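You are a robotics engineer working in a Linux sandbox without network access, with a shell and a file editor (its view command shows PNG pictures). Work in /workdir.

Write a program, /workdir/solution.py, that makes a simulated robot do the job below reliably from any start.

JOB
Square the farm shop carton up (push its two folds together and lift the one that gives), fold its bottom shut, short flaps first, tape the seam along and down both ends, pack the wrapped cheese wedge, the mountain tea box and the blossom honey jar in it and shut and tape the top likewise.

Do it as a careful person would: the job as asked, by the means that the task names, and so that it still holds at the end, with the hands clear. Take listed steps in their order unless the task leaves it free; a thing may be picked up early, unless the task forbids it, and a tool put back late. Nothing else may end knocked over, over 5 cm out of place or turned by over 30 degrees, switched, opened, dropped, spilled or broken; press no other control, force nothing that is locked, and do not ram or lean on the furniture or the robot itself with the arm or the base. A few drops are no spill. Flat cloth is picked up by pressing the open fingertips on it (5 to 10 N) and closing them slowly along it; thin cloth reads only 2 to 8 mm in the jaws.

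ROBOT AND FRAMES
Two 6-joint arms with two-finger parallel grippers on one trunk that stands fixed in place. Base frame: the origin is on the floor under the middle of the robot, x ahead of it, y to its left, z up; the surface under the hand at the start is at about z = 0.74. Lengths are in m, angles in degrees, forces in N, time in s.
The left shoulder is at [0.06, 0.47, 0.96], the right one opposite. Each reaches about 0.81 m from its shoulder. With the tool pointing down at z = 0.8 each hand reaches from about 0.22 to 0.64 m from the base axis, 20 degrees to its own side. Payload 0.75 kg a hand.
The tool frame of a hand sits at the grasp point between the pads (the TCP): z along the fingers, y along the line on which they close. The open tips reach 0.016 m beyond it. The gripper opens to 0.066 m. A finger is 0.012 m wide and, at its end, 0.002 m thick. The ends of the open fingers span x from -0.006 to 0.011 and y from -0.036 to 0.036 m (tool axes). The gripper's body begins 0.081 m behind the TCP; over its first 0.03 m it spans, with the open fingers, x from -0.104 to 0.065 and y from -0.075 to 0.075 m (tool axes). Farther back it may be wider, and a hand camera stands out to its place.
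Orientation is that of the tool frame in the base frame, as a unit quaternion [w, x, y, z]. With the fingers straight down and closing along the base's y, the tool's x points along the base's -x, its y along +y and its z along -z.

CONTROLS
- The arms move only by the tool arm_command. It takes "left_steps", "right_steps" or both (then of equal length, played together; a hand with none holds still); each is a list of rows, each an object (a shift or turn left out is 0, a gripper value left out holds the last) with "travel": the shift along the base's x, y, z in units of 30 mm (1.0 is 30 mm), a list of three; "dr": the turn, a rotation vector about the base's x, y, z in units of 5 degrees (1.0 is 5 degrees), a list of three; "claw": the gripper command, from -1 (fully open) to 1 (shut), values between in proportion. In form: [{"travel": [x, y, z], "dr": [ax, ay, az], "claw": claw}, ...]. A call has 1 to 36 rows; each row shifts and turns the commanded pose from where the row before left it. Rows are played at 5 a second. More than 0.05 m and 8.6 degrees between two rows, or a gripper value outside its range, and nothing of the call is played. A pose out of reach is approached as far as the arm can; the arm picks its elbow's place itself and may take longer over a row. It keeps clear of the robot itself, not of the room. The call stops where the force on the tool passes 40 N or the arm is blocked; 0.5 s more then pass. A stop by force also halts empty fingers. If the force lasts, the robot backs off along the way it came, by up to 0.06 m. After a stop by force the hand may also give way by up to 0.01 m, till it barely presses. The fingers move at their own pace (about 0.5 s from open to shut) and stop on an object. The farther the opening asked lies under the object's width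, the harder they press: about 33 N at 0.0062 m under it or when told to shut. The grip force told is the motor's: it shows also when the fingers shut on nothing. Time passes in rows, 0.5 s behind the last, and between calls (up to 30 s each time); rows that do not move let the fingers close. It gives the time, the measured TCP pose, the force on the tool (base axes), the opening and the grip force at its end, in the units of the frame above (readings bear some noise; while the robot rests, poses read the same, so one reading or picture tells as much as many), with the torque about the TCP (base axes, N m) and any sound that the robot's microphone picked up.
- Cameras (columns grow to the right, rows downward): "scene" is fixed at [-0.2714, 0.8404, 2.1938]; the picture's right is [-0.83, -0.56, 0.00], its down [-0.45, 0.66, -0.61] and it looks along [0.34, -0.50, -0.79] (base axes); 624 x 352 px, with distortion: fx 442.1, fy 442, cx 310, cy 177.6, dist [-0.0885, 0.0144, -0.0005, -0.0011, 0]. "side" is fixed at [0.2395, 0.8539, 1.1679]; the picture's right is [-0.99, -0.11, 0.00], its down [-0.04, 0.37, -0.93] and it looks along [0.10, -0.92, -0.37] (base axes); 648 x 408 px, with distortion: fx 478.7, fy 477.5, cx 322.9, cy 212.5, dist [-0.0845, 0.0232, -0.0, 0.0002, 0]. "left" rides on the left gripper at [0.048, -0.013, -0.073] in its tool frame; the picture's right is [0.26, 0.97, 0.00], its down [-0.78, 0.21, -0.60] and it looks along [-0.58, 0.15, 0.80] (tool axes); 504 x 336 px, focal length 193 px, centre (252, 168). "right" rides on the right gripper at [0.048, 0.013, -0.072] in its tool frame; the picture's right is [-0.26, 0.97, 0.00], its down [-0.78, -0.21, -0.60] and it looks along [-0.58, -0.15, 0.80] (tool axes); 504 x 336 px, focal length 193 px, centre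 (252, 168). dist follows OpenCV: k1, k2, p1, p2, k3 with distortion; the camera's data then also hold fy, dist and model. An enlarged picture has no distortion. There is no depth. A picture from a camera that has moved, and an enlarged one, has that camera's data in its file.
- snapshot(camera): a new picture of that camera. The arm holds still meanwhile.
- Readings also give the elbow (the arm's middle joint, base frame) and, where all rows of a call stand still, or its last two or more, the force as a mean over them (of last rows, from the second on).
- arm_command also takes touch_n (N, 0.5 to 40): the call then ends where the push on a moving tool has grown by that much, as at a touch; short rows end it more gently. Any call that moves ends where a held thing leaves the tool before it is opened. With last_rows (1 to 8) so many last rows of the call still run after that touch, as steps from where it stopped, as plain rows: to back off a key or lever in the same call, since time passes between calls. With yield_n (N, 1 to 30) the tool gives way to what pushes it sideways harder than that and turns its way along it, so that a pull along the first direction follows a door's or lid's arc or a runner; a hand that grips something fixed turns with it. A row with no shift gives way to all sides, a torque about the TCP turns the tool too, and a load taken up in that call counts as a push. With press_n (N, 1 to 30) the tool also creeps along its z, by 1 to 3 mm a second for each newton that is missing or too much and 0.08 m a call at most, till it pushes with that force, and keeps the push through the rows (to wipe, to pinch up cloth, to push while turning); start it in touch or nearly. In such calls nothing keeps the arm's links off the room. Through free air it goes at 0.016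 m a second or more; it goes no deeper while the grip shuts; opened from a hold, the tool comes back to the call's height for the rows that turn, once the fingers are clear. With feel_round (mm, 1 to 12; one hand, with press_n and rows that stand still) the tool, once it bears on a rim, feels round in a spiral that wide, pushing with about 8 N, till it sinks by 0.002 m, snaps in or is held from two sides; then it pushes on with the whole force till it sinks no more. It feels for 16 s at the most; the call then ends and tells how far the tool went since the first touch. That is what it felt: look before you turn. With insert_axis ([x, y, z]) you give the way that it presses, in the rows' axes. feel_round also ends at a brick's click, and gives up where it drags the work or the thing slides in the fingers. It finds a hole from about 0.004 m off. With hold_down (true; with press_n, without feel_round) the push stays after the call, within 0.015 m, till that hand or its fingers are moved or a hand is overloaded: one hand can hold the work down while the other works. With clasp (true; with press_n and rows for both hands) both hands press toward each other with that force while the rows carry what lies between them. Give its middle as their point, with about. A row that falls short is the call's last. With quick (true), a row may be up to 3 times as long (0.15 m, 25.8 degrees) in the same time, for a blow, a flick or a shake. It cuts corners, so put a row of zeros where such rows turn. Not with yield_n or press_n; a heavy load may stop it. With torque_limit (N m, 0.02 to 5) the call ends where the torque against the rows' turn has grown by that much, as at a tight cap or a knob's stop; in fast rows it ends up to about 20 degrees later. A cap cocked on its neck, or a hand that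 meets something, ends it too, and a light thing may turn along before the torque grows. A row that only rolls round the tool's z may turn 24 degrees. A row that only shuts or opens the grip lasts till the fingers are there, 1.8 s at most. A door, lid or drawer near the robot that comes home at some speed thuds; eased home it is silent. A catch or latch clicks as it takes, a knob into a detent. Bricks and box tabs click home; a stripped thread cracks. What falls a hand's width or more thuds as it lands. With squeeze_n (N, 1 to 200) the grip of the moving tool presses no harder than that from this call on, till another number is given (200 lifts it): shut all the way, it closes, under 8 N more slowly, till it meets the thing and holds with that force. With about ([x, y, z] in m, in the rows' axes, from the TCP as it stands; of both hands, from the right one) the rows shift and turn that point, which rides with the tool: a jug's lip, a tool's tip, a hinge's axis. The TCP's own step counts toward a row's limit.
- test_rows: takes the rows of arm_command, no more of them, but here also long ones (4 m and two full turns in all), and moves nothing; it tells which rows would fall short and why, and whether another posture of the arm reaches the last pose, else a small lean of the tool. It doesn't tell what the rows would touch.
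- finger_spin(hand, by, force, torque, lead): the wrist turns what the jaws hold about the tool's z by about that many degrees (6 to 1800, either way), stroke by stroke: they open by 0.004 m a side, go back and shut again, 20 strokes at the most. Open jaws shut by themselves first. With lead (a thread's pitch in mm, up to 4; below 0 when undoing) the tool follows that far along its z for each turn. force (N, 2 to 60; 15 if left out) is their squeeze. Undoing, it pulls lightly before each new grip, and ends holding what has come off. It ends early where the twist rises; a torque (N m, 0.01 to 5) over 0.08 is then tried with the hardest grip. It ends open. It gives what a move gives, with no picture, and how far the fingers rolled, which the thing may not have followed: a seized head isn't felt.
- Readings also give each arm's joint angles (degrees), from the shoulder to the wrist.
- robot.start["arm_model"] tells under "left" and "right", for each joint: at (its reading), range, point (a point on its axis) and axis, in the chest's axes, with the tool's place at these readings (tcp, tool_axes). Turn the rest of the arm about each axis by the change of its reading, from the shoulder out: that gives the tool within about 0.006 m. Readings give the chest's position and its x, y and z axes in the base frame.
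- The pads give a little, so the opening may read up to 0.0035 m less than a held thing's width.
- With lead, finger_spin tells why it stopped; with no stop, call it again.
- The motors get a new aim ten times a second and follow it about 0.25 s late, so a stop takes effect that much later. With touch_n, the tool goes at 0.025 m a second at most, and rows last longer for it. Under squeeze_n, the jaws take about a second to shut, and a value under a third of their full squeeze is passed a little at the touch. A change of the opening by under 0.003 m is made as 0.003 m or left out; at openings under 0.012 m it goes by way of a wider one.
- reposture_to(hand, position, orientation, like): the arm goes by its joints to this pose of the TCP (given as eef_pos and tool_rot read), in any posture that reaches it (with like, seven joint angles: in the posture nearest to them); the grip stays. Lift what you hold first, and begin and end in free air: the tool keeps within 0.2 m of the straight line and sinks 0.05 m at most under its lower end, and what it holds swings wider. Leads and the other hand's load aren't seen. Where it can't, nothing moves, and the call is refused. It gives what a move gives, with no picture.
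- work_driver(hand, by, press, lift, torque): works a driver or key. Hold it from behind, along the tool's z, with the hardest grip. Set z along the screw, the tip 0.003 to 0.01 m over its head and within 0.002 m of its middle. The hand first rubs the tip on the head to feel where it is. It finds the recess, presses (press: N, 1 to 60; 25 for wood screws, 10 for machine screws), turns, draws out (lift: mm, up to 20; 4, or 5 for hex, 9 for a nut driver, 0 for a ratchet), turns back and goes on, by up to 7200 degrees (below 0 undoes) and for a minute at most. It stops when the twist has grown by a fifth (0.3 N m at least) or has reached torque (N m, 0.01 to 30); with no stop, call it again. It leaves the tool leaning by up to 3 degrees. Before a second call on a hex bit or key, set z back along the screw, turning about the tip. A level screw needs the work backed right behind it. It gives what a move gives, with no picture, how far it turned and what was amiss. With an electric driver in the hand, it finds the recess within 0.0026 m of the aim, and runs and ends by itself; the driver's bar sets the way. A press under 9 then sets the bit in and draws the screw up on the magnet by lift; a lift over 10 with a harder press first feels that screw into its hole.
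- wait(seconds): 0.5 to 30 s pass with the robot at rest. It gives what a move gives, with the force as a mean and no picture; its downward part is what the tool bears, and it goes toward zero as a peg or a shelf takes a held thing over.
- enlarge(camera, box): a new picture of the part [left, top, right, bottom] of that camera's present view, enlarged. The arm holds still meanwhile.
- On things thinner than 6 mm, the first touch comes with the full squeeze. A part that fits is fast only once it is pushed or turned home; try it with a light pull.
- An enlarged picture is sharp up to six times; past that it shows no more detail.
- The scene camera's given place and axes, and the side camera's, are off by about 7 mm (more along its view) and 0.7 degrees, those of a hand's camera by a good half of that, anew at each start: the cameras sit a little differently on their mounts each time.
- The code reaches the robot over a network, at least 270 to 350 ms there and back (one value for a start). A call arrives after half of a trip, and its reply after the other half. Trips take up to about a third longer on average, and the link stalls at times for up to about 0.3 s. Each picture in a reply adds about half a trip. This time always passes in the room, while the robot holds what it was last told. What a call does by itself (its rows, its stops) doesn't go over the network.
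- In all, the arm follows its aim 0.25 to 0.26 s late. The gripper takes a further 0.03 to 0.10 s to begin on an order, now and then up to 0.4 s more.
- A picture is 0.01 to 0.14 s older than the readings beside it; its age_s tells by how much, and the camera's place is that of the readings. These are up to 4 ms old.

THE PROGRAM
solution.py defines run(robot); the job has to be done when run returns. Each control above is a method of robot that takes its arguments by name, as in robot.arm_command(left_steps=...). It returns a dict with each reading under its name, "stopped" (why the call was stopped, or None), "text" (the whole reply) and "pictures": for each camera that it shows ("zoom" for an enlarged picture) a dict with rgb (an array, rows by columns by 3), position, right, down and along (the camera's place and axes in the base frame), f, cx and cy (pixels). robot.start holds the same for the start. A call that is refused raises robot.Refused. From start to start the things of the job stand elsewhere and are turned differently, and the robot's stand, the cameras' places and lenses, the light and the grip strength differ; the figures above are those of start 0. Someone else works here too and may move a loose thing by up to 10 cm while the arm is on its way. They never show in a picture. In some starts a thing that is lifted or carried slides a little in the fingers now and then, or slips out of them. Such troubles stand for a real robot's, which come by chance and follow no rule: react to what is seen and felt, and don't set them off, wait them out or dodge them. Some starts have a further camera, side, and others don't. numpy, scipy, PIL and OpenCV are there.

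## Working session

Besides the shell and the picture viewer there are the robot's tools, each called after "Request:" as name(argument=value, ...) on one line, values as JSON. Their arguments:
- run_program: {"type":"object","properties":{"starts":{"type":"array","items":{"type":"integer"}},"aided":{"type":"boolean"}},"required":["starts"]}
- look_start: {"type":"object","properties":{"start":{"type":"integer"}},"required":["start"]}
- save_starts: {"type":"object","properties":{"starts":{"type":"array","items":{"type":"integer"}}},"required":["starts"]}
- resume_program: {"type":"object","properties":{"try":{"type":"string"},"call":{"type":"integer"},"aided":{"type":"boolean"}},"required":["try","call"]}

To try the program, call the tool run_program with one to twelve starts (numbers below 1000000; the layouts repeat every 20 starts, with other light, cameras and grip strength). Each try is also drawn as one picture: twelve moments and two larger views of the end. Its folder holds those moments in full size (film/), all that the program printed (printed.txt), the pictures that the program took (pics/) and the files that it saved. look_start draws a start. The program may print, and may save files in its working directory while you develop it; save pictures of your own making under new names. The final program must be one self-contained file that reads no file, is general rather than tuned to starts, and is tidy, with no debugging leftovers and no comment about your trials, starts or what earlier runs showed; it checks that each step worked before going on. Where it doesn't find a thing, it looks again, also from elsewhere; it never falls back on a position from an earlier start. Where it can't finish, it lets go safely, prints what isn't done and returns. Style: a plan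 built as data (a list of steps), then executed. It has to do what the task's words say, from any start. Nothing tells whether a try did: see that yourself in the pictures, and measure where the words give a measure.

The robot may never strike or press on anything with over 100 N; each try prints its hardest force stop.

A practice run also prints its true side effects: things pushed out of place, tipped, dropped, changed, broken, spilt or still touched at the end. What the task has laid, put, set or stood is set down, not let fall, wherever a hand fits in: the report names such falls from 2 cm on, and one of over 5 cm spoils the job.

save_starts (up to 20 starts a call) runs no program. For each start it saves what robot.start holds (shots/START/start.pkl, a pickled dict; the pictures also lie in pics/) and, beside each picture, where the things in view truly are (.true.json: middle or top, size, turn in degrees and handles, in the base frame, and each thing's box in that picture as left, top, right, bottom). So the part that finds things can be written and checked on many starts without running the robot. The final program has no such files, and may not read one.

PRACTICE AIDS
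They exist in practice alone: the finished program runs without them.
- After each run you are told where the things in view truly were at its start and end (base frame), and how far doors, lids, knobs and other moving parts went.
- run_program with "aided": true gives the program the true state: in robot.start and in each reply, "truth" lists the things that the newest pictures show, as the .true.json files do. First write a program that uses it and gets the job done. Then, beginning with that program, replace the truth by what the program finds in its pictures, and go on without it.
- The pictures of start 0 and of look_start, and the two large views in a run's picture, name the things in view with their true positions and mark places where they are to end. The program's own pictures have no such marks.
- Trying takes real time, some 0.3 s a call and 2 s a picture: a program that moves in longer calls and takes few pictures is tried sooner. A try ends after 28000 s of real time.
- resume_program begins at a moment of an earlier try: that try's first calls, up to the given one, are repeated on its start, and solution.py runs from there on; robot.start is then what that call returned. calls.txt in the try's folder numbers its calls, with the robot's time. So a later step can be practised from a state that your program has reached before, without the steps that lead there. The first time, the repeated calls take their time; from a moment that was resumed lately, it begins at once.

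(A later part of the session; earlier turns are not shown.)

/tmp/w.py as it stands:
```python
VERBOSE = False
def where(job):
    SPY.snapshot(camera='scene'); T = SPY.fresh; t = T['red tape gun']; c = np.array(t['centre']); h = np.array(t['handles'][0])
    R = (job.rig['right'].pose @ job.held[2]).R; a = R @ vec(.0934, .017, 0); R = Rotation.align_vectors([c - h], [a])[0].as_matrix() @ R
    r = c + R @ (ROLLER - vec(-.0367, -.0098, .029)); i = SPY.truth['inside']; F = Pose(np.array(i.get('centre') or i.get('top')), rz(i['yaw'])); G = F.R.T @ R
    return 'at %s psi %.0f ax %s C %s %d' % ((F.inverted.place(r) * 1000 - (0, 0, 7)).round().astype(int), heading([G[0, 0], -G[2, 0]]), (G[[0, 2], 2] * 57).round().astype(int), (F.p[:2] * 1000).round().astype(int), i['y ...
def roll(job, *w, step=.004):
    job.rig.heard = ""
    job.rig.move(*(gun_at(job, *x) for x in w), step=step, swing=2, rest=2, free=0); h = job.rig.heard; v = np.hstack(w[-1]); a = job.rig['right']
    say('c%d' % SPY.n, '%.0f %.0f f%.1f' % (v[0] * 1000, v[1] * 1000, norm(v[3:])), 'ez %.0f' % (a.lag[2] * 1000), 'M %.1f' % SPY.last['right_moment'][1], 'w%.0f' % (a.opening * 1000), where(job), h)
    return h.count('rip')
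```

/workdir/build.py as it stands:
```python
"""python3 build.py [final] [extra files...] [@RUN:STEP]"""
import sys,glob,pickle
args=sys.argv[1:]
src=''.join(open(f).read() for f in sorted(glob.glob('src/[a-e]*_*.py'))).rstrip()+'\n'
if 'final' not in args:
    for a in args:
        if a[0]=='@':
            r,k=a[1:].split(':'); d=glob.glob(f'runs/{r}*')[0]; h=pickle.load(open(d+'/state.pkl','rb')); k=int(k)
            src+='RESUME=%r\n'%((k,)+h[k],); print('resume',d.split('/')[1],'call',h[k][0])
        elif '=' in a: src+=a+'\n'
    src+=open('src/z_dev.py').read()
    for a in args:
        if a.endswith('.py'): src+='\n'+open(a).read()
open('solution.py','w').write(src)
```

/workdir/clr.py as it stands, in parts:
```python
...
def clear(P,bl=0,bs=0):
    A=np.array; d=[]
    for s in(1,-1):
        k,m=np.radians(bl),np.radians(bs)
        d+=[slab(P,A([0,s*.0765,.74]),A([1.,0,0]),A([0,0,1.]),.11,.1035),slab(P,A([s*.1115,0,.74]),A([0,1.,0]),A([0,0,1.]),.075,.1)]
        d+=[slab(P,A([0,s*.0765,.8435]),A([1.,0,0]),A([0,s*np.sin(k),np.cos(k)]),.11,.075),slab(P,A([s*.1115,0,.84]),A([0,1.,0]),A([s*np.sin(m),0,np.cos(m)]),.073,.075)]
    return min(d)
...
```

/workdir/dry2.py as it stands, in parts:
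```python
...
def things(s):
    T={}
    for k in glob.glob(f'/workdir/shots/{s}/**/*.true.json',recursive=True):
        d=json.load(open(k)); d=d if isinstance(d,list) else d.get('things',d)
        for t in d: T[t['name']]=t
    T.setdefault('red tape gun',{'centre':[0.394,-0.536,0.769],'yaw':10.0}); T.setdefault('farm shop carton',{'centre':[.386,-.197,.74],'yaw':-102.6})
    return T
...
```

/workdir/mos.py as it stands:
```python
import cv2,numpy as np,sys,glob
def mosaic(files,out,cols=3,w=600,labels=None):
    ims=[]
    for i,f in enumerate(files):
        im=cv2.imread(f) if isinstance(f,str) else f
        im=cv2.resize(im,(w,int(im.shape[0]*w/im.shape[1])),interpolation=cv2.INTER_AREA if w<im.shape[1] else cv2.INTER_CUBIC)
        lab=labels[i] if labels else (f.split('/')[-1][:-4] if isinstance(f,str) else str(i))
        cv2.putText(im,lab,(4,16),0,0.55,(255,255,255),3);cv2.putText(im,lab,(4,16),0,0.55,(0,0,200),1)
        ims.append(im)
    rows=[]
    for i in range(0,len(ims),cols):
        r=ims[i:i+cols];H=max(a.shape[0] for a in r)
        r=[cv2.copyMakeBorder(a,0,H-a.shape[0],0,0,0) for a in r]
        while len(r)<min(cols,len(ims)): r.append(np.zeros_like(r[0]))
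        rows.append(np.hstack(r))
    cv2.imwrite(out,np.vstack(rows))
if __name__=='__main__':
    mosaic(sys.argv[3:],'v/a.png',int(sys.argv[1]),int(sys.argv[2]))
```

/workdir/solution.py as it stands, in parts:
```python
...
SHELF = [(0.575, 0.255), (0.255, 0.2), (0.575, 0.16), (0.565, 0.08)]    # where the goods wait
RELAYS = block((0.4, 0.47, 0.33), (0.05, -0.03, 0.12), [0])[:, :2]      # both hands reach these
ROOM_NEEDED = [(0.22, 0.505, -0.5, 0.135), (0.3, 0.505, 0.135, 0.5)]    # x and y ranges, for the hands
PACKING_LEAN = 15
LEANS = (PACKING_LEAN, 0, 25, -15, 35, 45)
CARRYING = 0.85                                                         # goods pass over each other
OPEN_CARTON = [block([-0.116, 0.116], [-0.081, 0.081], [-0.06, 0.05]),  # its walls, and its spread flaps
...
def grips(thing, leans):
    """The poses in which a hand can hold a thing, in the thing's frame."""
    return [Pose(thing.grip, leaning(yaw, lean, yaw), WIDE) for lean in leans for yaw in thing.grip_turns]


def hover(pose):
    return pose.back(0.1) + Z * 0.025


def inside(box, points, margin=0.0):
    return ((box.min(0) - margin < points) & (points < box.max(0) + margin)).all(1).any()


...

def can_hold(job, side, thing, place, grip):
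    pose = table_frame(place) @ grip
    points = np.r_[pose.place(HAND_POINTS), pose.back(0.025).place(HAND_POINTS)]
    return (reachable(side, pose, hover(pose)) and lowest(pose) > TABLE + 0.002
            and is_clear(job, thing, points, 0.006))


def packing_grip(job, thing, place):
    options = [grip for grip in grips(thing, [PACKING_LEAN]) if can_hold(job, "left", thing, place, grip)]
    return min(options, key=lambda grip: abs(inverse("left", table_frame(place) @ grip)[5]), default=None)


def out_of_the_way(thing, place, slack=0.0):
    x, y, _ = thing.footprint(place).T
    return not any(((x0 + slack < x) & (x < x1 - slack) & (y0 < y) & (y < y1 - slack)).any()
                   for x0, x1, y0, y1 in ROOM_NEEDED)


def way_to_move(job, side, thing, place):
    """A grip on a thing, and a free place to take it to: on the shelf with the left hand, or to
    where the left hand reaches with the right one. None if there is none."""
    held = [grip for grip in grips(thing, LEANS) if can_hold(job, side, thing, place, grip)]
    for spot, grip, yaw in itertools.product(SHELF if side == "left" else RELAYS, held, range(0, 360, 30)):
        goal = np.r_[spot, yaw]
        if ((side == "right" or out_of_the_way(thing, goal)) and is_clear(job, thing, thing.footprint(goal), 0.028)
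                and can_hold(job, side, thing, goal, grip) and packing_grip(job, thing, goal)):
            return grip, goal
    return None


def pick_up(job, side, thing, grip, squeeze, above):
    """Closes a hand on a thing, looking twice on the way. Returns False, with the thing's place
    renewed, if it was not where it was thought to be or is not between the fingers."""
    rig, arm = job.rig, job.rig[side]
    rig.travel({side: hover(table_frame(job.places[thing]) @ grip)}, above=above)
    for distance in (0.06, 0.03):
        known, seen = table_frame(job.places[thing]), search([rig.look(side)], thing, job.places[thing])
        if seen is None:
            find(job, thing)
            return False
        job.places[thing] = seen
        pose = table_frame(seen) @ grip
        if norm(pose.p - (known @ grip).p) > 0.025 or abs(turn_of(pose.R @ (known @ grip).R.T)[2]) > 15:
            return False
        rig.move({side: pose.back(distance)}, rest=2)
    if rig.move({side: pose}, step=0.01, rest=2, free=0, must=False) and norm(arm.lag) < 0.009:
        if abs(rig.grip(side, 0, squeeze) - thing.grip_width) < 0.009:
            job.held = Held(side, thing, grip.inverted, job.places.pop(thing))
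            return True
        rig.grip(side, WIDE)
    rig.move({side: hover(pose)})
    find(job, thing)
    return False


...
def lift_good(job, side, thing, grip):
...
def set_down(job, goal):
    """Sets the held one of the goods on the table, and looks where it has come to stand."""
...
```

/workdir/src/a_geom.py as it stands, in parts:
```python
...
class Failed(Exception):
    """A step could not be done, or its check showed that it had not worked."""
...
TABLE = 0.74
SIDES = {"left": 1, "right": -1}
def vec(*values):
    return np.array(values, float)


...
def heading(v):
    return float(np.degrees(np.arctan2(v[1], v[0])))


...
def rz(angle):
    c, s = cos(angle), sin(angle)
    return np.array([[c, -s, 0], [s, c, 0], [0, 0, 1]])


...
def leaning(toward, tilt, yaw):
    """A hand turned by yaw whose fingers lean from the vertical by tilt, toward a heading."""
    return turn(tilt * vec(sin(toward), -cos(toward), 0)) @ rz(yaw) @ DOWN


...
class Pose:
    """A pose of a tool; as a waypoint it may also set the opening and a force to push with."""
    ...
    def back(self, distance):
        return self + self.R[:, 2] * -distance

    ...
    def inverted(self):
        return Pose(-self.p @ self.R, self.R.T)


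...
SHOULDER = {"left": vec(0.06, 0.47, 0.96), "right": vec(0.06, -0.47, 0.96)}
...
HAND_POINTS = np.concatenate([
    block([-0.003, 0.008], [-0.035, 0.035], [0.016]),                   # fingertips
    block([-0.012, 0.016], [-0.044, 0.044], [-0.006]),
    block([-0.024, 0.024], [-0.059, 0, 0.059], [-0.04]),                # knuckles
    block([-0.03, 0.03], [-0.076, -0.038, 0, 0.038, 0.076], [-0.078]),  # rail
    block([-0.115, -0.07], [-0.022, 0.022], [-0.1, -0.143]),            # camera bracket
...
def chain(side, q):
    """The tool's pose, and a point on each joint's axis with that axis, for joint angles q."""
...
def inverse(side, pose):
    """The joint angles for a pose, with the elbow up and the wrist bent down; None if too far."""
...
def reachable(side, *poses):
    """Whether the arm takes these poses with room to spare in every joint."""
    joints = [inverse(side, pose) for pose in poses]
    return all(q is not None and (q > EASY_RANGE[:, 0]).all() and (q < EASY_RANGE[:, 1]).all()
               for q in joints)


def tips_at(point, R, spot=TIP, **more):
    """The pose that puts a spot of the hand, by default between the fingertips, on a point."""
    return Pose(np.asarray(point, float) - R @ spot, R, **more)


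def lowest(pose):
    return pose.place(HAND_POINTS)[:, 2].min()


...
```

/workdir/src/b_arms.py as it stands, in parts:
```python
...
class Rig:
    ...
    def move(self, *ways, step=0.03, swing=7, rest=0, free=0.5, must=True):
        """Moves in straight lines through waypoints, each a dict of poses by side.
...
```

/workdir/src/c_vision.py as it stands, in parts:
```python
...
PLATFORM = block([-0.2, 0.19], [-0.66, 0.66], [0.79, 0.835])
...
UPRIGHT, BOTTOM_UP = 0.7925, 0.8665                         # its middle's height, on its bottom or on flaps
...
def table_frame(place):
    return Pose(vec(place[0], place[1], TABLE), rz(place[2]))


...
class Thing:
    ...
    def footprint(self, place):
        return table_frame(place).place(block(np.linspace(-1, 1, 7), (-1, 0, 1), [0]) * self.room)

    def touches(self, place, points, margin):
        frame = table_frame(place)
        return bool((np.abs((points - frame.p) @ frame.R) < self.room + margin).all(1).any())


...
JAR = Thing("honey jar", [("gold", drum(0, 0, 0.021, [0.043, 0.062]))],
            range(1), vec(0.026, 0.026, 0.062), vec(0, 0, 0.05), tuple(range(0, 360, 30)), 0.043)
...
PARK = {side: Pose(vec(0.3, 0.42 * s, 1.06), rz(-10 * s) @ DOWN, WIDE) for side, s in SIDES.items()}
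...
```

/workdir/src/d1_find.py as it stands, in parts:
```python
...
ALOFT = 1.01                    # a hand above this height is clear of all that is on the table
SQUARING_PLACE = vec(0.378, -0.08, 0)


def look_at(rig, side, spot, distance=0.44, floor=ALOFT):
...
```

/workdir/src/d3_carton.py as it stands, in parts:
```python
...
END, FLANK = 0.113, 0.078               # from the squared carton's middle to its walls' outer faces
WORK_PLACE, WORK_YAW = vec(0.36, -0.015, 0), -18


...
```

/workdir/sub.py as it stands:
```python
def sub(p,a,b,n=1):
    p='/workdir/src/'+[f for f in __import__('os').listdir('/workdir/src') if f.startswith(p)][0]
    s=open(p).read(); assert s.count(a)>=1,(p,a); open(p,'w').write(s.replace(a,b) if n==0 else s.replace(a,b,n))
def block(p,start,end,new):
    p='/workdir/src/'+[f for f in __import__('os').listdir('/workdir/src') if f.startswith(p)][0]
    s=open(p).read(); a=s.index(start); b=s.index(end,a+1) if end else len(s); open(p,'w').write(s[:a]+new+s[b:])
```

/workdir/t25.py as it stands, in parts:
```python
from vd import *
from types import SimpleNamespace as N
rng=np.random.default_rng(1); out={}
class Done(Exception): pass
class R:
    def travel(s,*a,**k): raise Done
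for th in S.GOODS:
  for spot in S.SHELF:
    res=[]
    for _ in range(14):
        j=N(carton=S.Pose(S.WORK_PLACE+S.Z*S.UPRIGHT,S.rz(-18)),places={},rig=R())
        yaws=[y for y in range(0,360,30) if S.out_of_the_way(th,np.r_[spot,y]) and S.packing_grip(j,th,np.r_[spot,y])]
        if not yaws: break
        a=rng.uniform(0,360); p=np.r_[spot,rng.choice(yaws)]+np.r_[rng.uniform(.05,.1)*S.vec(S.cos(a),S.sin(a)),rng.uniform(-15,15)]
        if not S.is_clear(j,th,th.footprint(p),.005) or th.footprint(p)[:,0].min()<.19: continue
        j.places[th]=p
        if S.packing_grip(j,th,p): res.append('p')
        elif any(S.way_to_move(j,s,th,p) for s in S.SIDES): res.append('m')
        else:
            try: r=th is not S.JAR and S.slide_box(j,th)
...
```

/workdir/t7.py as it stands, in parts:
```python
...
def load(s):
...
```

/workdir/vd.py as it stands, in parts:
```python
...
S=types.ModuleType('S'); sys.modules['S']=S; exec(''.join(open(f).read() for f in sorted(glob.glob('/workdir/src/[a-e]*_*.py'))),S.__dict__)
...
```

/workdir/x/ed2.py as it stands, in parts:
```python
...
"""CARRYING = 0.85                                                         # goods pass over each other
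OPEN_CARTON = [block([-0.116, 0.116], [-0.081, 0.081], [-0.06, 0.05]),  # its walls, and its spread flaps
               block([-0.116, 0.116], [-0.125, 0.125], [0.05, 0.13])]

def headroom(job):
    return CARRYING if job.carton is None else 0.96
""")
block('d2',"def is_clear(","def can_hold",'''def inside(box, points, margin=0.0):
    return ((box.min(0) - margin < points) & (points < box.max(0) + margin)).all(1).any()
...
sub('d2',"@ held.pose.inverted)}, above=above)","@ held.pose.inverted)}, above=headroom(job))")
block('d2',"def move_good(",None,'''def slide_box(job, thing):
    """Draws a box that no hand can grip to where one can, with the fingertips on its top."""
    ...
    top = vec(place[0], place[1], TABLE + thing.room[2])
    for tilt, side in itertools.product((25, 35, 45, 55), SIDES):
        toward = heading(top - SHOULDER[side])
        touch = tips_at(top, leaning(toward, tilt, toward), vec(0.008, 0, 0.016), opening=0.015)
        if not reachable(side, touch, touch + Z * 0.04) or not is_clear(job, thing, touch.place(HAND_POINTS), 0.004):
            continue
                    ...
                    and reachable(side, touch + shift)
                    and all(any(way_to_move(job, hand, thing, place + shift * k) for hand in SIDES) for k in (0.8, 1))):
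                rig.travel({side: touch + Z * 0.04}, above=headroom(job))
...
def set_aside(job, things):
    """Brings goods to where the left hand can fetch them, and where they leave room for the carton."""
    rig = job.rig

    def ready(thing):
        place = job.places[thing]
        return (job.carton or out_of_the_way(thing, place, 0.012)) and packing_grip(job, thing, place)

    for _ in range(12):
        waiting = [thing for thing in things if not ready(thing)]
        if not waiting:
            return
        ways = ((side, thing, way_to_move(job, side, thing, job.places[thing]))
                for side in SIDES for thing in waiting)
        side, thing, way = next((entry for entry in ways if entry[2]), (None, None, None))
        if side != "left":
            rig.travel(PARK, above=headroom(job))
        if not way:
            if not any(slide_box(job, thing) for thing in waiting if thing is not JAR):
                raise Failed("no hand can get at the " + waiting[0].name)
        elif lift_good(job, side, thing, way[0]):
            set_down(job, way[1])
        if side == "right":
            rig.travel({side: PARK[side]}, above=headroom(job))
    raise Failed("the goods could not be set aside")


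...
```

```bash
cd /workdir; cat > x/ed5.py <<'E'
import sys; sys.path.insert(0,'/workdir')
from sub import *
block('d2',"SHELF =","RELAYS =","SHELF = [(0.578, 0.26), (0.25, 0.222), (0.578, 0.168), (0.585, 0.11)]    # where the goods wait\n")
block('d2',"OPEN_CARTON =","def headroom",'''OPEN_CARTON = [block([-0.115, 0.115], [-half, half], heights)           # its walls, and its spread flaps
               for half, heights in ((0.08, [-0.06, 0.06]), (0.102, [0.06, 0.085]), (0.122, [0.085, 0.125]))]


''')
block('d2',"def is_clear(","def can_hold",'''def meets_carton(frame, points, margin):
    return any(inside(box, frame.inverted.place(points), margin) for box in OPEN_CARTON)


def is_clear(job, thing, points, margin):
    """Whether points keep off the robot's platform, the standing carton and all things but one."""
    return not (inside(PLATFORM, points) or job.carton and meets_carton(job.carton, points, margin)
                or any(other.touches(place, points, margin)
                       for other, place in job.places.items() if other is not thing))


def hand_room(pose):
    return np.concatenate([pose.back(distance).place(HAND_POINTS) for distance in (0, 0.025)])


''')
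block('d2',"def can_hold(","def out_of_the_way",'''def can_hold(job, side, thing, place, grip):
    pose = table_frame(place) @ grip
    return (reachable(side, pose, hover(pose)) and lowest(pose) > TABLE + 0.002
            and is_clear(job, thing, hand_room(pose), 0.006))


def packing_grip(job, thing, place):
    """The left hand's best grip for packing a thing, with the carton where it stands or will stand."""
    frame, planned = table_frame(place), Pose(WORK_PLACE + Z * UPRIGHT, rz(WORK_YAW))
    options = [grip for grip in grips(thing, [PACKING_LEAN]) if can_hold(job, "left", thing, place, grip)
               and (job.carton or not meets_carton(planned, hand_room(frame @ grip), 0.018))]
    return min(options, key=lambda grip: abs(inverse("left", frame @ grip)[5]), default=None)


''')
sub('d2',"""    for tilt, side in itertools.product((25, 35, 45, 55), SIDES):
        toward = heading(top - SHOULDER[side])
        touch = tips_at(top, leaning(toward, tilt, toward), vec(0.008, 0, 0.016), opening=0.015)
""","""    for yaw, tilt, side in itertools.product((0, 45, -45, 90, -90), (25, 35, 45, 55), SIDES):
        toward = heading(top - SHOULDER[side])
        touch = tips_at(top, leaning(toward, tilt, toward + yaw), vec(0.008, 0, 0.016), opening=0.015)
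""")
sub('d3',"WORK_PLACE, WORK_YAW = vec(0.36, -0.015, 0), -18\n","")
sub('d1',"SQUARING_PLACE = vec(0.378, -0.08, 0)\n","SQUARING_PLACE = vec(0.378, -0.08, 0)\nWORK_PLACE, WORK_YAW = vec(0.36, -0.015, 0), -18\n")
E
python3 x/ed5.py; sed -i 's/range(14)/range(30)/' t25.py; python3 t25.py; python3 build.py; python3 dry2.py $(seq 0 19) 2>&1 | grep -v "gap 0.027\|^The carton is\|^calls"
```

```text
cheese wedge (0.578, 0.26) p p p p p p p p p p m p p p p p s p p p p p m p s p p p p s
cheese wedge (0.25, 0.222) p X[  0.25   0.31 258.86] p m p m p p m p X[ 0.23  0.31 88.28] p p m X[  0.23   0.31 262.54]
cheese wedge (0.578, 0.168) m p p s s s s m m p p m p m p m m p m m p m m s s p s s s s
cheese wedge (0.585, 0.11) s m m s m p X[  0.58   0.02 339.94] p p s p p s m s p s m s s s m p m p p p m m X[  0.57   0.02 -13.52]
tea box (0.578, 0.26) p p p p p p p p p p p p p m p m s m p p p p p p p p p p p p
tea box (0.25, 0.222) X[  0.22   0.16 273.21] X[  0.24   0.16 103.34] m m m p p m m m m m m m m p X[  0.23   0.3  280.09]
tea box (0.578, 0.168) p s p m m m p m s s m p p s s m s p m p m p m p p m p p s s
tea box (0.585, 0.11) m s s s X[  0.68   0.09 113.15] X[  0.54   0.03 286.34] s m m m p m s p m p s s m X[  0.51   0.06 330.08] m m m m m p m s s m
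honey jar (0.578, 0.26) p p p p p p p p p p p p p m p p p p p p p p p p p p m p p p
honey jar (0.25, 0.222) p m p p p m p p m p m p p p p p
honey jar (0.578, 0.168) m m p m p p p m p m m m m p m p m m m m p p m m p p p p p p
honey jar (0.585, 0.11) m p m p m m X[ 0.66  0.04 55.01] m m p p m X[  0.64   0.03 328.08] p m m m X[ 0.67  0.07 51.01] m p X[  0.67   0.08 222.74] m m m m X[  0.54   0.03 197.2 ] m m m X[  0.56   0.02 228.22]
0 cpu 6 clock 1278
Could not set the goods aside: no hand can get at the tea box.
Could not set the goods aside: no hand can get at the tea box.
Could not set the goods aside: no hand can get at the tea box.
Not done: set the goods aside; slide the flat carton between the arms; square the carton up; stand it bottom up; fold the bottom's short flaps; turn the seam toward the robot; fold the bottom's long flaps; take the tape gun; tape the bottom's far end; tape the bottom's seam and near end; put the tape gun back; check the tape gun's place; check the bottom's tape; turn the carton upright; spread the top's long flaps; pack the cheese wedge; pack the tea box; pack the honey jar; fold the top's short flaps; fold the top's long flaps; take the tape gun; tape the top's far end; tape the top's seam and near end; put the tape gun back; check the tape gun's place; check the top's tape.
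1 cpu 115 clock 277
   == 1 set the goods asi FAILED c52 no hand can get at the tea box ['make_room:1149', 'set_aside:1139']
   == 1 set the goods asi FAILED c59 no hand can get at the tea box ['make_room:1149', 'set_aside:1139']
   == 1 set the goods asi FAILED c66 no hand can get at the tea box ['make_room:1149', 'set_aside:1139']
2 cpu 6 clock 1297
Could not set the goods aside: no hand can get at the tea box.
Could not set the goods aside: no hand can get at the tea box.
Could not set the goods aside: no hand can get at the tea box.
Not done: set the goods aside; slide the flat carton between the arms; square the carton up; stand it bottom up; fold the bottom's short flaps; turn the seam toward the robot; fold the bottom's long flaps; take the tape gun; tape the bottom's far end; tape the bottom's seam and near end; put the tape gun back; check the tape gun's place; check the bottom's tape; turn the carton upright; spread the top's long flaps; pack the cheese wedge; pack the tea box; pack the honey jar; fold the top's short flaps; fold the top's long flaps; take the tape gun; tape the top's far end; tape the top's seam and near end; put the tape gun back; check the tape gun's place; check the top's tape.
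3 cpu 5 clock 285
   == 1 set the goods asi FAILED c52 no hand can get at the tea box ['make_room:1149', 'set_aside:1139']
   == 1 set the goods asi FAILED c59 no hand can get at the tea box ['make_room:1149', 'set_aside:1139']
   == 1 set the goods asi FAILED c66 no hand can get at the tea box ['make_room:1149', 'set_aside:1139']
Could not set the goods aside: no hand can get at the tea box.
Could not set the goods aside: no hand can get at the tea box.
Could not set the goods aside: no hand can get at the tea box.
Not done: set the goods aside; slide the flat carton between the arms; square the carton up; stand it bottom up; fold the bottom's short flaps; turn the seam toward the robot; fold the bottom's long flaps; take the tape gun; tape the bottom's far end; tape the bottom's seam and near end; put the tape gun back; check the tape gun's place; check the bottom's tape; turn the carton upright; spread the top's long flaps; pack the cheese wedge; pack the tea box; pack the honey jar; fold the top's short flaps; fold the top's long flaps; take the tape gun; tape the top's far end; tape the top's seam and near end; put the tape gun back; check the tape gun's place; check the top's tape.
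4 cpu 37 clock 263
   == 1 set the goods asi FAILED c49 no hand can get at the tea box ['make_room:1149', 'set_aside:1139']
   == 1 set the goods asi FAILED c56 no hand can get at the tea box ['make_room:1149', 'set_aside:1139']
   == 1 set the goods asi FAILED c63 no hand can get at the tea box ['make_room:1149', 'set_aside:1139']
Could not set the goods aside: no hand can get at the tea box.
Could not set the goods aside: no hand can get at the tea box.
Could not set the goods aside: no hand can get at the tea box.
Not done: set the goods aside; slide the flat carton between the arms; square the carton up; stand it bottom up; fold the bottom's short flaps; turn the seam toward the robot; fold the bottom's long flaps; take the tape gun; tape the bottom's far end; tape the bottom's seam and near end; put the tape gun back; check the tape gun's place; check the bottom's tape; turn the carton upright; spread the top's long flaps; pack the cheese wedge; pack the tea box; pack the honey jar; fold the top's short flaps; fold the top's long flaps; take the tape gun; tape the top's far end; tape the top's seam and near end; put the tape gun back; check the tape gun's place; check the top's tape.
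5 cpu 16 clock 274
   == 1 set the goods asi FAILED c50 no hand can get at the tea box ['make_room:1149', 'set_aside:1139']
   == 1 set the goods asi FAILED c57 no hand can get at the tea box ['make_room:1149', 'set_aside:1139']
   == 1 set the goods asi FAILED c64 no hand can get at the tea box ['make_room:1149', 'set_aside:1139']
6 cpu 6 clock 1288
Could not set the goods aside: no hand can get at the tea box.
Could not set the goods aside: no hand can get at the tea box.
Could not set the goods aside: no hand can get at the tea box.
Not done: set the goods aside; slide the flat carton between the arms; square the carton up; stand it bottom up; fold the bottom's short flaps; turn the seam toward the robot; fold the bottom's long flaps; take the tape gun; tape the bottom's far end; tape the bottom's seam and near end; put the tape gun back; check the tape gun's place; check the bottom's tape; turn the carton upright; spread the top's long flaps; pack the cheese wedge; pack the tea box; pack the honey jar; fold the top's short flaps; fold the top's long flaps; take the tape gun; tape the top's far end; tape the top's seam and near end; put the tape gun back; check the tape gun's place; check the top's tape.
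7 cpu 5 clock 230
   == 1 set the goods asi FAILED c38 no hand can get at the tea box ['make_room:1149', 'set_aside:1139']
   == 1 set the goods asi FAILED c45 no hand can get at the tea box ['make_room:1149', 'set_aside:1139']
   == 1 set the goods asi FAILED c52 no hand can get at the tea box ['make_room:1149', 'set_aside:1139']
Could not set the goods aside: no hand can get at the tea box.
Could not set the goods aside: no hand can get at the tea box.
Could not set the goods aside: no hand can get at the tea box.
Not done: set the goods aside; slide the flat carton between the arms; square the carton up; stand it bottom up; fold the bottom's short flaps; turn the seam toward the robot; fold the bottom's long flaps; take the tape gun; tape the bottom's far end; tape the bottom's seam and near end; put the tape gun back; check the tape gun's place; check the bottom's tape; turn the carton upright; spread the top's long flaps; pack the cheese wedge; pack the tea box; pack the honey jar; fold the top's short flaps; fold the top's long flaps; take the tape gun; tape the top's far end; tape the top's seam and near end; put the tape gun back; check the tape gun's place; check the top's tape.
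8 cpu 24 clock 272
   == 1 set the goods asi FAILED c51 no hand can get at the tea box ['make_room:1149', 'set_aside:1139']
   == 1 set the goods asi FAILED c58 no hand can get at the tea box ['make_room:1149', 'set_aside:1139']
   == 1 set the goods asi FAILED c65 no hand can get at the tea box ['make_room:1149', 'set_aside:1139']
9 cpu 6 clock 1289
10 cpu 6 clock 1277
Could not set the goods aside: no hand can get at the honey jar.
Could not set the goods aside: no hand can get at the honey jar.
Could not set the goods aside: no hand can get at the honey jar.
Not done: set the goods aside; slide the flat carton between the arms; square the carton up; stand it bottom up; fold the bottom's short flaps; turn the seam toward the robot; fold the bottom's long flaps; take the tape gun; tape the bottom's far end; tape the bottom's seam and near end; put the tape gun back; check the tape gun's place; check the bottom's tape; turn the carton upright; spread the top's long flaps; pack the cheese wedge; pack the tea box; pack the honey jar; fold the top's short flaps; fold the top's long flaps; take the tape gun; tape the top's far end; tape the top's seam and near end; put the tape gun back; check the tape gun's place; check the top's tape.
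11 cpu 4 clock 271
   == 1 set the goods asi FAILED c50 no hand can get at the honey jar ['make_room:1149', 'set_aside:1139']
   == 1 set the goods asi FAILED c57 no hand can get at the honey jar ['make_room:1149', 'set_aside:1139']
   == 1 set the goods asi FAILED c64 no hand can get at the honey jar ['make_room:1149', 'set_aside:1139']
Could not set the goods aside: no hand can get at the tea box.
Could not set the goods aside: no hand can get at the tea box.
Could not set the goods aside: no hand can get at the tea box.
Not done: set the goods aside; slide the flat carton between the arms; square the carton up; stand it bottom up; fold the bottom's short flaps; turn the seam toward the robot; fold the bottom's long flaps; take the tape gun; tape the bottom's far end; tape the bottom's seam and near end; put the tape gun back; check the tape gun's place; check the bottom's tape; turn the carton upright; spread the top's long flaps; pack the cheese wedge; pack the tea box; pack the honey jar; fold the top's short flaps; fold the top's long flaps; take the tape gun; tape the top's far end; tape the top's seam and near end; put the tape gun back; check the tape gun's place; check the top's tape.
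12 cpu 27 clock 234
   == 1 set the goods asi FAILED c37 no hand can get at the tea box ['make_room:1149', 'set_aside:1139']
   == 1 set the goods asi FAILED c44 no hand can get at the tea box ['make_room:1149', 'set_aside:1139']
   == 1 set the goods asi FAILED c51 no hand can get at the tea box ['make_room:1149', 'set_aside:1139']
13 cpu 7 clock 1300
   == 1 set the goods asi slid tea box right 25 [-0.055  0.095  0.   ]
   == 2 slide the flat ca !!! c66 ['right q5=10']
   == 2 slide the flat ca !!! c67 ['right q5=10']
14 cpu 6 clock 1286
15 cpu 6 clock 1295
16 cpu 7 clock 1315
   == 1 set the goods asi slid tea box left 25 [-0.043  0.025  0.   ]
17 cpu 7 clock 1311
   == 1 set the goods asi slid tea box right 35 [-0.095  0.055  0.   ]
18 cpu 7 clock 1299
19 cpu 6 clock 1288
   == 1 set the goods asi slid tea box left 25 [-0.043  0.025  0.   ]
```

```bash
cd /workdir; cat > t26.py <<'E'
from vd import *
from types import SimpleNamespace as N
j=N(carton=None,places={})
for th in (S.TEA,S.JAR):
  print(th.name)
  for y in (.27,.24,.22,.2,.18,.17,.16,.14,.12):
    print(y,' '.join('%3d'%sum(bool(S.out_of_the_way(th,np.r_[x,y,a]) and S.is_clear(j,th,th.footprint(np.r_[x,y,a]),.028) and S.packing_grip(j,th,np.r_[x,y,a])) for a in range(0,180,15)) for x in (.23,.24,.25,.26,.55,.565,.578,.59,.6)))
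E
python3 t26.py; python3 dry2.py 7 3 -v | grep "pick" | head; python3 - <<'E'
import json,glob
for s in (1,3,4,5,7,8,11,12):
    T={}
    for k in glob.glob(f'/workdir/shots/{s}/**/*.true.json',recursive=True):
        d=json.load(open(k)); d=d if isinstance(d,list) else d.get('things',d)
        for t in d: T[t['name']]=t
    print(s,[(T[n]['centre'][:2],T[n]['yaw']) for n in ('wrapped cheese wedge','mountain tea box','blossom honey jar')])
E
```

```text
tea box
0.27   3   3   1   3   3  10  12  12  12
0.24   3   3   1   3   3  10  12  12  12
0.22   2   2   0   1   3  10  12  12  10
0.2   0   1   0   1   3  10  12  11  10
0.18   0   1   0   0   3   9  11   9   9
0.17   0   0   0   0   3   9  11   9   7
0.16   0   0   0   0   1   9   9   9   7
0.14   0   0   0   0   2   4   6   6   5
0.12   0   0   0   0   2   2   2   2   0
honey jar
0.27  12  12  12  12  12  12  12  12  12
0.24  12  12  12  12  12  12  12  12  12
0.22  12  12  12  12  12  12  12  12  12
0.2   6  12  12  12  12  12  12  12  12
0.18   6   6   6   0  12  12  12  12  12
0.17   2   0   0   0  12  12  12  12  12
0.16   0   0   0   0  12  12  12  12  12
0.14   0   0   0   0  12  12  12  12  12
0.12   0   0   0   0   6  12  12  12   6
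   == 1 set the goods asi pick left cheese wedge [  0.433   0.128 156.   ]
   == 1 set the goods asi pick left cheese wedge [  0.381   0.008 -59.   ]
   == 1 set the goods asi pick left honey jar [  0.504   0.011 -97.   ]
1 [([0.312, 0.008], -160.0), ([0.404, -0.127], 22.0), ([0.57, -0.028], 46.0)]
3 [([0.381, 0.008], -59.0), ([0.609, 0.056], 54.0), ([0.504, 0.011], -97.0)]
4 [([0.395, 0.15], 57.0), ([0.557, -0.071], -159.0), ([0.281, 0.178], -70.0)]
5 [([0.353, 0.135], 111.0), ([0.5, 0.139], -84.0), ([0.383, -0.007], 144.0)]
7 [([0.433, 0.128], 156.0), ([0.33, 0.269], 179.0), ([0.332, 0.026], 93.0)]
8 [([0.397, 0.005], 82.0), ([0.523, 0.071], -74.0), ([0.296, -0.066], 18.0)]
11 [([0.319, 0.059], 24.0), ([0.519, 0.161], -149.0), ([0.445, 0.037], 46.0)]
12 [([0.578, 0.137], -60.0), ([0.461, 0.072], -114.0), ([0.291, 0.072], 18.0)]
```

```bash
cd /workdir; python3 - <<'E'
from sub import *
sub('d2',"SHELF = [(0.578, 0.26), (0.25, 0.222), (0.578, 0.168), (0.585, 0.11)]    #","SHELF = [(0.578, 0.26), (0.24, 0.23), (0.578, 0.168), (0.578, 0.12)]     #")
E
python3 build.py; python3 dry2.py $(seq 0 19) 2>&1 | grep -v "gap 0.027\|^The carton is\|^calls\|^Not done\|^Could" | cut -c1-110 | uniq -w 30 | tr '\n' ';'
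```

```text
0 cpu 6 clock 1278;1 cpu 128 clock 278;   == 1 set the goods asi FAILED c52 no hand can get at the tea box ['make_room:1149', 'set_aside:1139'];2 cpu 7 clock 1301;3 cpu 5 clock 286;   == 1 set the goods asi FAILED c52 no hand can get at the tea box ['make_room:1149', 'set_aside:1139'];4 cpu 39 clock 263;   == 1 set the goods asi FAILED c49 no hand can get at the tea box ['make_room:1149', 'set_aside:1139'];5 cpu 7 clock 1280;6 cpu 7 clock 1290;7 cpu 7 clock 1282;8 cpu 7 clock 1294;9 cpu 7 clock 1281;10 cpu 7 clock 1278;11 cpu 7 clock 1283;12 cpu 6 clock 237;   == 1 set the goods asi FAILED c37 no hand can get at the honey jar ['make_room:1149', 'set_aside:1139'];13 cpu 8 clock 1303;   == 1 set the goods asi slid tea box right 25 [-0.055  0.095  0.   ];   == 2 slide the flat ca !!! c66 ['right q5=10'];14 cpu 8 clock 1278;15 cpu 8 clock 1305;16 cpu 8 clock 1318;   == 1 set the goods asi slid tea box left 25 [-0.043  0.025  0.   ];17 cpu 8 clock 1314;   == 1 set the goods asi slid tea box right 35 [-0.095  0.055  0.   ];18 cpu 8 clock 1302;19 cpu 8 clock 1291;   == 1 set the goods asi slid tea box left 25 [-0.043  0.025  0.   ];
```

```bash
cd /workdir; cat > t27.py <<'E'
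from vd import *
from types import SimpleNamespace as N
j=N(carton=None,places={S.CHEESE:S.vec(.578,.26,0),S.JAR:S.vec(.24,.23,0)}); th=S.TEA
for p in ((.609,.056,54),(.523,.071,-74),(.557,-.071,-159),(.404,-.127,22)):
  p=np.array(p); held=[g for g in S.grips(th,S.LEANS) if S.can_hold(j,'left',th,p,g)]; print(p,len(held))
  for a in range(0,360,30):
    goal=np.r_[.578,.168,a]; print(a,int(S.out_of_the_way(th,goal)),int(S.is_clear(j,th,th.footprint(goal),.028)),int(bool(S.packing_grip(j,th,goal))),sum(S.can_hold(j,'left',th,goal,g) for g in held),end='|')
  print()
E
python3 t27.py;  python3 dry2.py 3 4 12 -v | grep "pick"
```

```text
[ 0.609  0.056 54.   ] 0
0 1 1 1 0|30 1 0 1 0|60 1 0 0 0|90 1 0 1 0|120 1 0 1 0|150 1 0 1 0|180 1 1 1 0|210 1 0 1 0|240 1 0 0 0|270 1 0 1 0|300 1 0 1 0|330 1 0 1 0|
[  0.523   0.071 -74.   ] 5
0 1 1 1 5|30 1 0 1 5|60 1 0 0 0|90 1 0 1 0|120 1 0 1 0|150 1 0 1 0|180 1 1 1 0|210 1 0 1 0|240 1 0 0 0|270 1 0 1 5|300 1 0 1 4|330 1 0 1 3|
[   0.557   -0.071 -159.   ] 0
0 1 1 1 0|30 1 0 1 0|60 1 0 0 0|90 1 0 1 0|120 1 0 1 0|150 1 0 1 0|180 1 1 1 0|210 1 0 1 0|240 1 0 0 0|270 1 0 1 0|300 1 0 1 0|330 1 0 1 0|
[ 0.404 -0.127 22.   ] 0
0 1 1 1 0|30 1 0 1 0|60 1 0 0 0|90 1 0 1 0|120 1 0 1 0|150 1 0 1 0|180 1 1 1 0|210 1 0 1 0|240 1 0 0 0|270 1 0 1 0|300 1 0 1 0|330 1 0 1 0|
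   == 1 set the goods asi pick left cheese wedge [  0.381   0.008 -59.   ]
   == 1 set the goods asi pick left honey jar [  0.504   0.011 -97.   ]
   == 1 set the goods asi pick left cheese wedge [ 0.395  0.15  57.   ]
   == 1 set the goods asi pick left honey jar [  0.281   0.178 -70.   ]
   == 1 set the goods asi pick left tea box [   0.461    0.072 -114.   ]
```

```bash
cd /workdir; python3 - <<'E'
from sub import *
block('d2',"SHELF =","RELAYS =","""SHELF = [(0.578, 0.26), (0.24, 0.23), (0.578, 0.168), (0.578, 0.12),    # where the goods wait
         (0.55, 0.275), (0.6, 0.275), (0.578, 0.21), (0.24, 0.19), (0.24, 0.27)]
""")
block('d2',"    for spot, grip, yaw in itertools.product(SHELF","    return None\n",'''    for spot, grip, yaw in itertools.product(SHELF if side == "left" else RELAYS, held, range(0, 360, 30)):
        goal = np.r_[spot, yaw]
        if is_clear(job, thing, thing.footprint(goal), 0.028) and can_hold(job, side, thing, goal, grip):
            if (out_of_the_way(thing, goal) and packing_grip(job, thing, goal) if side == "left"
                    else any(can_hold(job, "left", thing, goal, other) for other in grips(thing, [PACKING_LEAN]))):
                return grip, goal
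''')
E
python3 build.py; python3 dry2.py $(seq 0 19) 2>&1 | grep -v "gap 0.027\|^The carton is\|^calls\|^Not done\|^Could" | cut -c1-110 | uniq -w 30 | tr '\n' ';'
```

```text
0 cpu 7 clock 1278;1 cpu 7 clock 1336;2 cpu 7 clock 1301;3 cpu 7 clock 1373;   == 1 set the goods asi slid tea box left 35 [-0.069 -0.04   0.   ];4 cpu 7 clock 1323;5 cpu 7 clock 1280;6 cpu 26 clock 266;   == 1 set the goods asi FAILED c51 no hand can get at the tea box ['make_room:1151', 'set_aside:1141'];7 cpu 7 clock 1282;8 cpu 7 clock 1294;9 cpu 7 clock 1281;10 cpu 7 clock 1278;11 cpu 7 clock 1283;12 cpu 7 clock 1248;13 cpu 7 clock 1313;   == 2 slide the flat ca !!! c74 ['right q5=10'];14 cpu 7 clock 1278;15 cpu 7 clock 1305;16 cpu 7 clock 1332;17 cpu 7 clock 1353;   == 1 set the goods asi slid tea box right 35 [-0.069 -0.04   0.   ];18 cpu 7 clock 1302;19 cpu 7 clock 1291;   == 1 set the goods asi slid tea box left 25 [-0.043  0.025  0.   ];
```

```bash
cd /workdir; python3 dry2.py 6 -v | grep "pick"; grep search /tmp/dry/log.txt | head -0; grep " c[0-9]* [lr] " /tmp/dry/log.txt | awk '{gsub(/[\[\]]/," "); if ($5<0.79) print $1,$2,$3,$4,$5}' | head; python3 - <<'E'
import json,glob
for s in (6,):
    T={}
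    for k in glob.glob(f'/workdir/shots/{s}/**/*.true.json',recursive=True):
        d=json.load(open(k)); d=d if isinstance(d,list) else d.get('things',d)
        for t in d: T[t['name']]=t
    print(s,[(T[n]['centre'][:2],T[n]['yaw']) for n in ('wrapped cheese wedge','mountain tea box','blossom honey jar')])
E
```

```text
   == 1 set the goods asi pick left cheese wedge [  0.348   0.385 157.   ]
   == 1 set the goods asi pick left honey jar [ 0.304  0.189 35.   ]
c31 l 0.355 0.382 0.77
c36 l 0.6 0.267 0.77
6 [([0.348, 0.385], 157.0), ([0.502, 0.229], 86.0), ([0.304, 0.189], 35.0)]
```

```bash
cd /workdir; python3 - <<'E'
from sub import *
block('d2',"def way_to_move(","def pick_up",'''def ways_to_move(job, side, thing, place):
    """Yields a grip on a thing and a free place to take it to, for one spot after another: on the
    shelf with the left hand, or where the left hand reaches with the right one."""
    def suits(grip, goal):
        if not (is_clear(job, thing, thing.footprint(goal), 0.028) and can_hold(job, side, thing, goal, grip)):
            return False
        if side == "left":
            return out_of_the_way(thing, goal) and packing_grip(job, thing, goal)
        return any(can_hold(job, "left", thing, goal, other) for other in grips(thing, [PACKING_LEAN]))

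    held = [grip for grip in grips(thing, LEANS) if can_hold(job, side, thing, place, grip)]
    for spot in SHELF if side == "left" else RELAYS:
        ways = ((grip, np.r_[spot, yaw]) for grip in held[:8] for yaw in range(0, 360, 30))
        yield from itertools.islice((way for way in ways if suits(*way)), 1)


def shelving(job, waiting):
    """The left hand's moves that bring the most of the waiting goods to the shelf, in their order."""
    best = []
    for thing in waiting:
        place = job.places[thing]
        for grip, goal in list(itertools.islice(ways_to_move(job, "left", thing, place), 3)):
            job.places[thing] = goal
            moves = [("left", thing, grip, goal)] + shelving(job, [other for other in waiting if other is not thing])
            job.places[thing] = place
            if len(moves) == len(waiting):
                return moves
            best = max(best, moves, key=len)
    return best


''')
sub('d2',"all(any(way_to_move(job, hand, thing, place + shift * k) for hand in SIDES) for k in (0.8, 1))","all(can_move(job, thing, place + shift * k) for k in (0.8, 1))")
sub('d2',"def slide_box(",'''def can_move(job, thing, place):
    return any(next(ways_to_move(job, side, thing, place), None) for side in SIDES)


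def slide_box(''')
block('d2',"        ways = ((side, thing, way_to_move(","        if side == \"right\":",'''        moves = shelving(job, waiting)
        relays = (("right", thing, *way) for thing in waiting if not any(thing is move[1] for move in moves)
                  and not next(ways_to_move(job, "left", thing, job.places[thing]), None)
                  for way in ways_to_move(job, "right", thing, job.places[thing]))
        side, thing, grip, goal = next(itertools.chain(moves, relays), [None] * 4)
        if side != "left":
            rig.travel(PARK, above=headroom(job))
        if not side:
            if not any(slide_box(job, thing) for thing in waiting if thing is not JAR):
                raise Failed("no hand can get at the " + waiting[0].name)
        elif lift_good(job, side, thing, grip):
            set_down(job, goal)
''')
sub('d2','''        moves = shelving(job, waiting)
        relays = (("right", thing, *way) for thing in waiting if not any(thing is move[1] for move in moves)
                  and not next(ways_to_move(job, "left", thing, job.places[thing]), None)
                  for way in ways_to_move(job, "right", thing, job.places[thing]))
        side, thing, grip, goal = next(itertools.chain(moves, relays), [None] * 4)
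''','''        relays = (("right", thing, *way) for thing in waiting
                  for way in ways_to_move(job, "right", thing, job.places[thing]))
        side, thing, grip, goal = next(itertools.chain(shelving(job, waiting), relays), [None] * 4)
''')
E
cat > t28.py <<'E'
from vd import *
from types import SimpleNamespace as N
import json
L=[]
for s in range(20):
    T={}
    for k in glob.glob(f'/workdir/shots/{s}/**/*.true.json',recursive=True):
        d=json.load(open(k)); d=d if isinstance(d,list) else d.get('things',d)
        for t in d: T[t['name']]=t
    T.setdefault('farm shop carton',{'centre':[.386,-.197,.74],'yaw':-102.6})
    W={th:np.r_[T[n]['centre'][:2],T[n]['yaw']] for n,th in(('wrapped cheese wedge',S.CHEESE),('mountain tea box',S.TEA),('blossom honey jar',S.JAR),('farm shop carton',S.FLAT_CARTON))}
    c=W[S.FLAT_CARTON]; c[:2]+=(S.rz(c[2])@[.075,0,0])[:2]; c[2]+=90; L.append(W)
log=[]
def lift(job,side,th,g): job.h=th; log.append(side[0]+th.name[0]); return True
def down(job,goal): job.places[job.h]=goal
def find(job,th):
    f=sys._getframe(1); job.places[th]=job.places[th]+f.f_locals['shift']; log.append('S'+th.name[0])
S.lift_good=lift; S.set_down=down; S.find=find
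rig=N(travel=lambda *a,**k:0,move=lambda *a,**k:0); rng=np.random.default_rng(0)
for n in range(int(sys.argv[1])):
    W=dict(L[n%20]); j=N(carton=None,places=W,rig=rig)
    if n>=20:
        for th in S.GOODS:
            for _ in range(50):
                p=L[n%20][th]+np.r_[rng.normal(0,.02,2),rng.uniform(0,360)]
                if S.is_clear(j,th,th.footprint(p),.02) and p[0]<.62: W[th]=p; break
    log.clear(); t=time.time(); P0={k.name[0]:v.round(2) for k,v in W.items()}
    try: S.set_aside(j,S.GOODS); r=''
    except S.Failed as e: r='FAIL %s %s %s'%(e,P0,[W[t].round(2) for t in S.GOODS])
    if r or n<20 or time.time()-t>8: print(n,' '.join(log),'%.0fs'%(time.time()-t),r,end='\n' if r else ' | ')
E
python3 t28.py 140
```

```text
0 lc lt lh 0s  | 1 lc lh rt lt 0s  | 2 lc lt lh 0s  | 3 lc lh St rt lt 0s  | 4 lc lh rt lt 0s  | 5 lc lt lh 0s  | 6 lc lh lt 0s  | 7 lc lt lh 0s  | 8 lc lt lh 0s  | 9 lc lt lh 0s  | 10 lc lt lh 0s  | 11 lc lt lh 0s  | 12 lt lh 0s  | 13 lc lh rt lt 0s  | 14 lc lt lh 0s  | 15 lc lt lh 0s  | 16 lc lh rt lt 0s  | 17 lc lh St rt lt 0s  | 18 lc lt lh 0s  | 19 lc lh St lt 0s  | 23 lc lh 3s FAIL no hand can get at the tea box {'c': array([ 0.41,  0.02, 81.98]), 't': array([  0.6 ,   0.09, 278.35]), 'h': array([  0.52,  -0.01, -78.27]), 'f': array([  0.37,  -0.27, -12.6 ])} [array([ 0.58,  0.26, 60.  ]), array([  0.6 ,   0.09, 278.35]), array([  0.24,   0.23, 150.  ])]
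57 lc lh St rt rt rt rt rt rt rt rt rt 1s FAIL the goods could not be set aside {'c': array([  0.33,   0.04, 118.05]), 't': array([ 0.6 , -0.04,  6.27]), 'h': array([  0.45,  -0.01, 397.82]), 'f': array([ 0.33, -0.29,  8.  ])} [array([ 0.58,  0.26, 60.  ]), array([0.4 , 0.05, 0.  ]), array([  0.24,   0.23, 120.  ])]
88 lc lh St rt rt rt rt rt rt rt rt rt 1s FAIL the goods could not be set aside {'c': array([  0.43,   0.02, 143.69]), 't': array([  0.58,   0.12, 225.51]), 'h': array([  0.3 ,  -0.05, 214.86]), 'f': array([  0.31,  -0.32, -38.  ])} [array([ 0.58,  0.26, 60.  ]), array([  0.4 ,   0.05, 180.  ]), array([0.24, 0.23, 0.  ])]
101 lc rt lt 0s FAIL no hand can get at the honey jar {'c': array([  0.31,  -0.  , -25.73]), 't': array([  0.42,  -0.11, 190.34]), 'h': array([ 0.62, -0.  , 77.72]), 'f': array([ 0.34, -0.39, -4.  ])} [array([0.58, 0.26, 0.  ]), array([0.24, 0.23, 0.  ]), array([ 0.62, -0.  , 77.72])]
104 lc lh rt rt rt rt rt rt rt rt rt rt 1s FAIL the goods could not be set aside {'c': array([  0.39,   0.17, 119.63]), 't': array([   0.55,   -0.09, -153.68]), 'h': array([ 0.28,  0.2 , 49.57]), 'f': array([ 0.31, -0.26,  6.  ])} [array([ 0.58,  0.26, 60.  ]), array([  0.4 ,   0.05, 210.  ]), array([0.24, 0.23, 0.  ])]
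114 lc lh St rt rt rt rt rt rt rt rt rt 1s FAIL the goods could not be set aside {'c': array([ 0.42,  0.09, 93.3 ]), 't': array([  0.55,   0.04, 198.58]), 'h': array([  0.28,   0.06, 414.38]), 'f': array([ 0.47, -0.34,  5.  ])} [array([ 0.58,  0.26, 60.  ]), array([  0.4 ,   0.05, 180.  ]), array([0.24, 0.23, 0.  ])]
```

```bash
cd /workdir; python3 - <<'E'
from sub import *
sub('d2',"for grip in held[:8] for yaw in range(0, 360, 30))","for yaw in YAWS for grip in held[:8])")
sub('d2',"LEANS = (PACKING_LEAN, 0, 25, -15, 35, 45)\n","LEANS = (PACKING_LEAN, 0, 25, -15, 35, 45, 55)\nYAWS = (0, 180, 90, 270, 30, 210, 150, 330, 60, 240, 120, 300)\n")
E
python3 t28.py 300 | sed 's/array//g; s/  */ /g'
```

```text
0 lc lt lh 0s | 1 lc lh rt lt 0s | 2 lc lt lh 0s | 3 lc lh St rt lt 0s | 4 lc lh rt lt 0s | 5 lc lt lh 0s | 6 lc lh lt 0s | 7 lc lt lh 0s | 8 lc lt lh 0s | 9 lc lt lh 0s | 10 lc lt lh 0s | 11 lc lt lh 0s | 12 lt lh 0s | 13 lc lh rt lt 0s | 14 lc lt lh 0s | 15 lc lt lh 0s | 16 lc lh rt lt 0s | 17 lc lh St rt lt 0s | 18 lc lt lh 0s | 19 lc lh St lt 0s | 101 lc rt lt 0s FAIL no hand can get at the honey jar {'c': ([ 0.31, -0. , -25.73]), 't': ([ 0.42, -0.11, 190.34]), 'h': ([ 0.62, -0. , 77.72]), 'f': ([ 0.34, -0.39, -4. ])} [([0.58, 0.26, 0. ]), ([0.24, 0.23, 0. ]), ([ 0.62, -0. , 77.72])]
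232 lt lh Sc 4s FAIL no hand can get at the tea box {'c': ([ 0.61, 0.15, 44.12]), 't': ([ 0.46, 0.07, 242.96]), 'h': ([ 0.29, 0.07, 234.51]), 'f': ([ 0.35, -0.23, 20. ])} [([ 0.57, 0.17, 44.12]), ([ 0.58, 0.26, 30. ]), ([0.24, 0.23, 0. ])]
```

```bash
cd /workdir; python3 t25.py | cut -c1-150; python3 build.py; python3 dry2.py 3 6 2>&1 | grep -v "gap 0.027" | cut -c1-120; python3 build.py x/w.py HALT=1
```

```text
The carton is packed and taped.
calls 388
3 cpu 6 clock 1376
   == 1 set the goods asi slid tea box left 35 [-0.069 -0.04   0.   ]
The carton is packed and taped.
calls 370
6 cpu 6 clock 1283
Traceback (most recent call last):
  File "/workdir/t25.py", line 18, in <module>
    elif any(S.way_to_move(j,s,th,p) for s in S.SIDES): res.append('m')
         ~~~^^^^^^^^^^^^^^^^^^^^^^^^^^^^^^^^^^^^^^^^^^
  File "/workdir/t25.py", line 18, in <genexpr>
    elif any(S.way_to_move(j,s,th,p) for s in S.SIDES): res.append('m')
             ^^^^^^^^^^^^^
AttributeError: module 'S' has no attribute 'way_to_move'. Did you mean: 'ways_to_move'?
```

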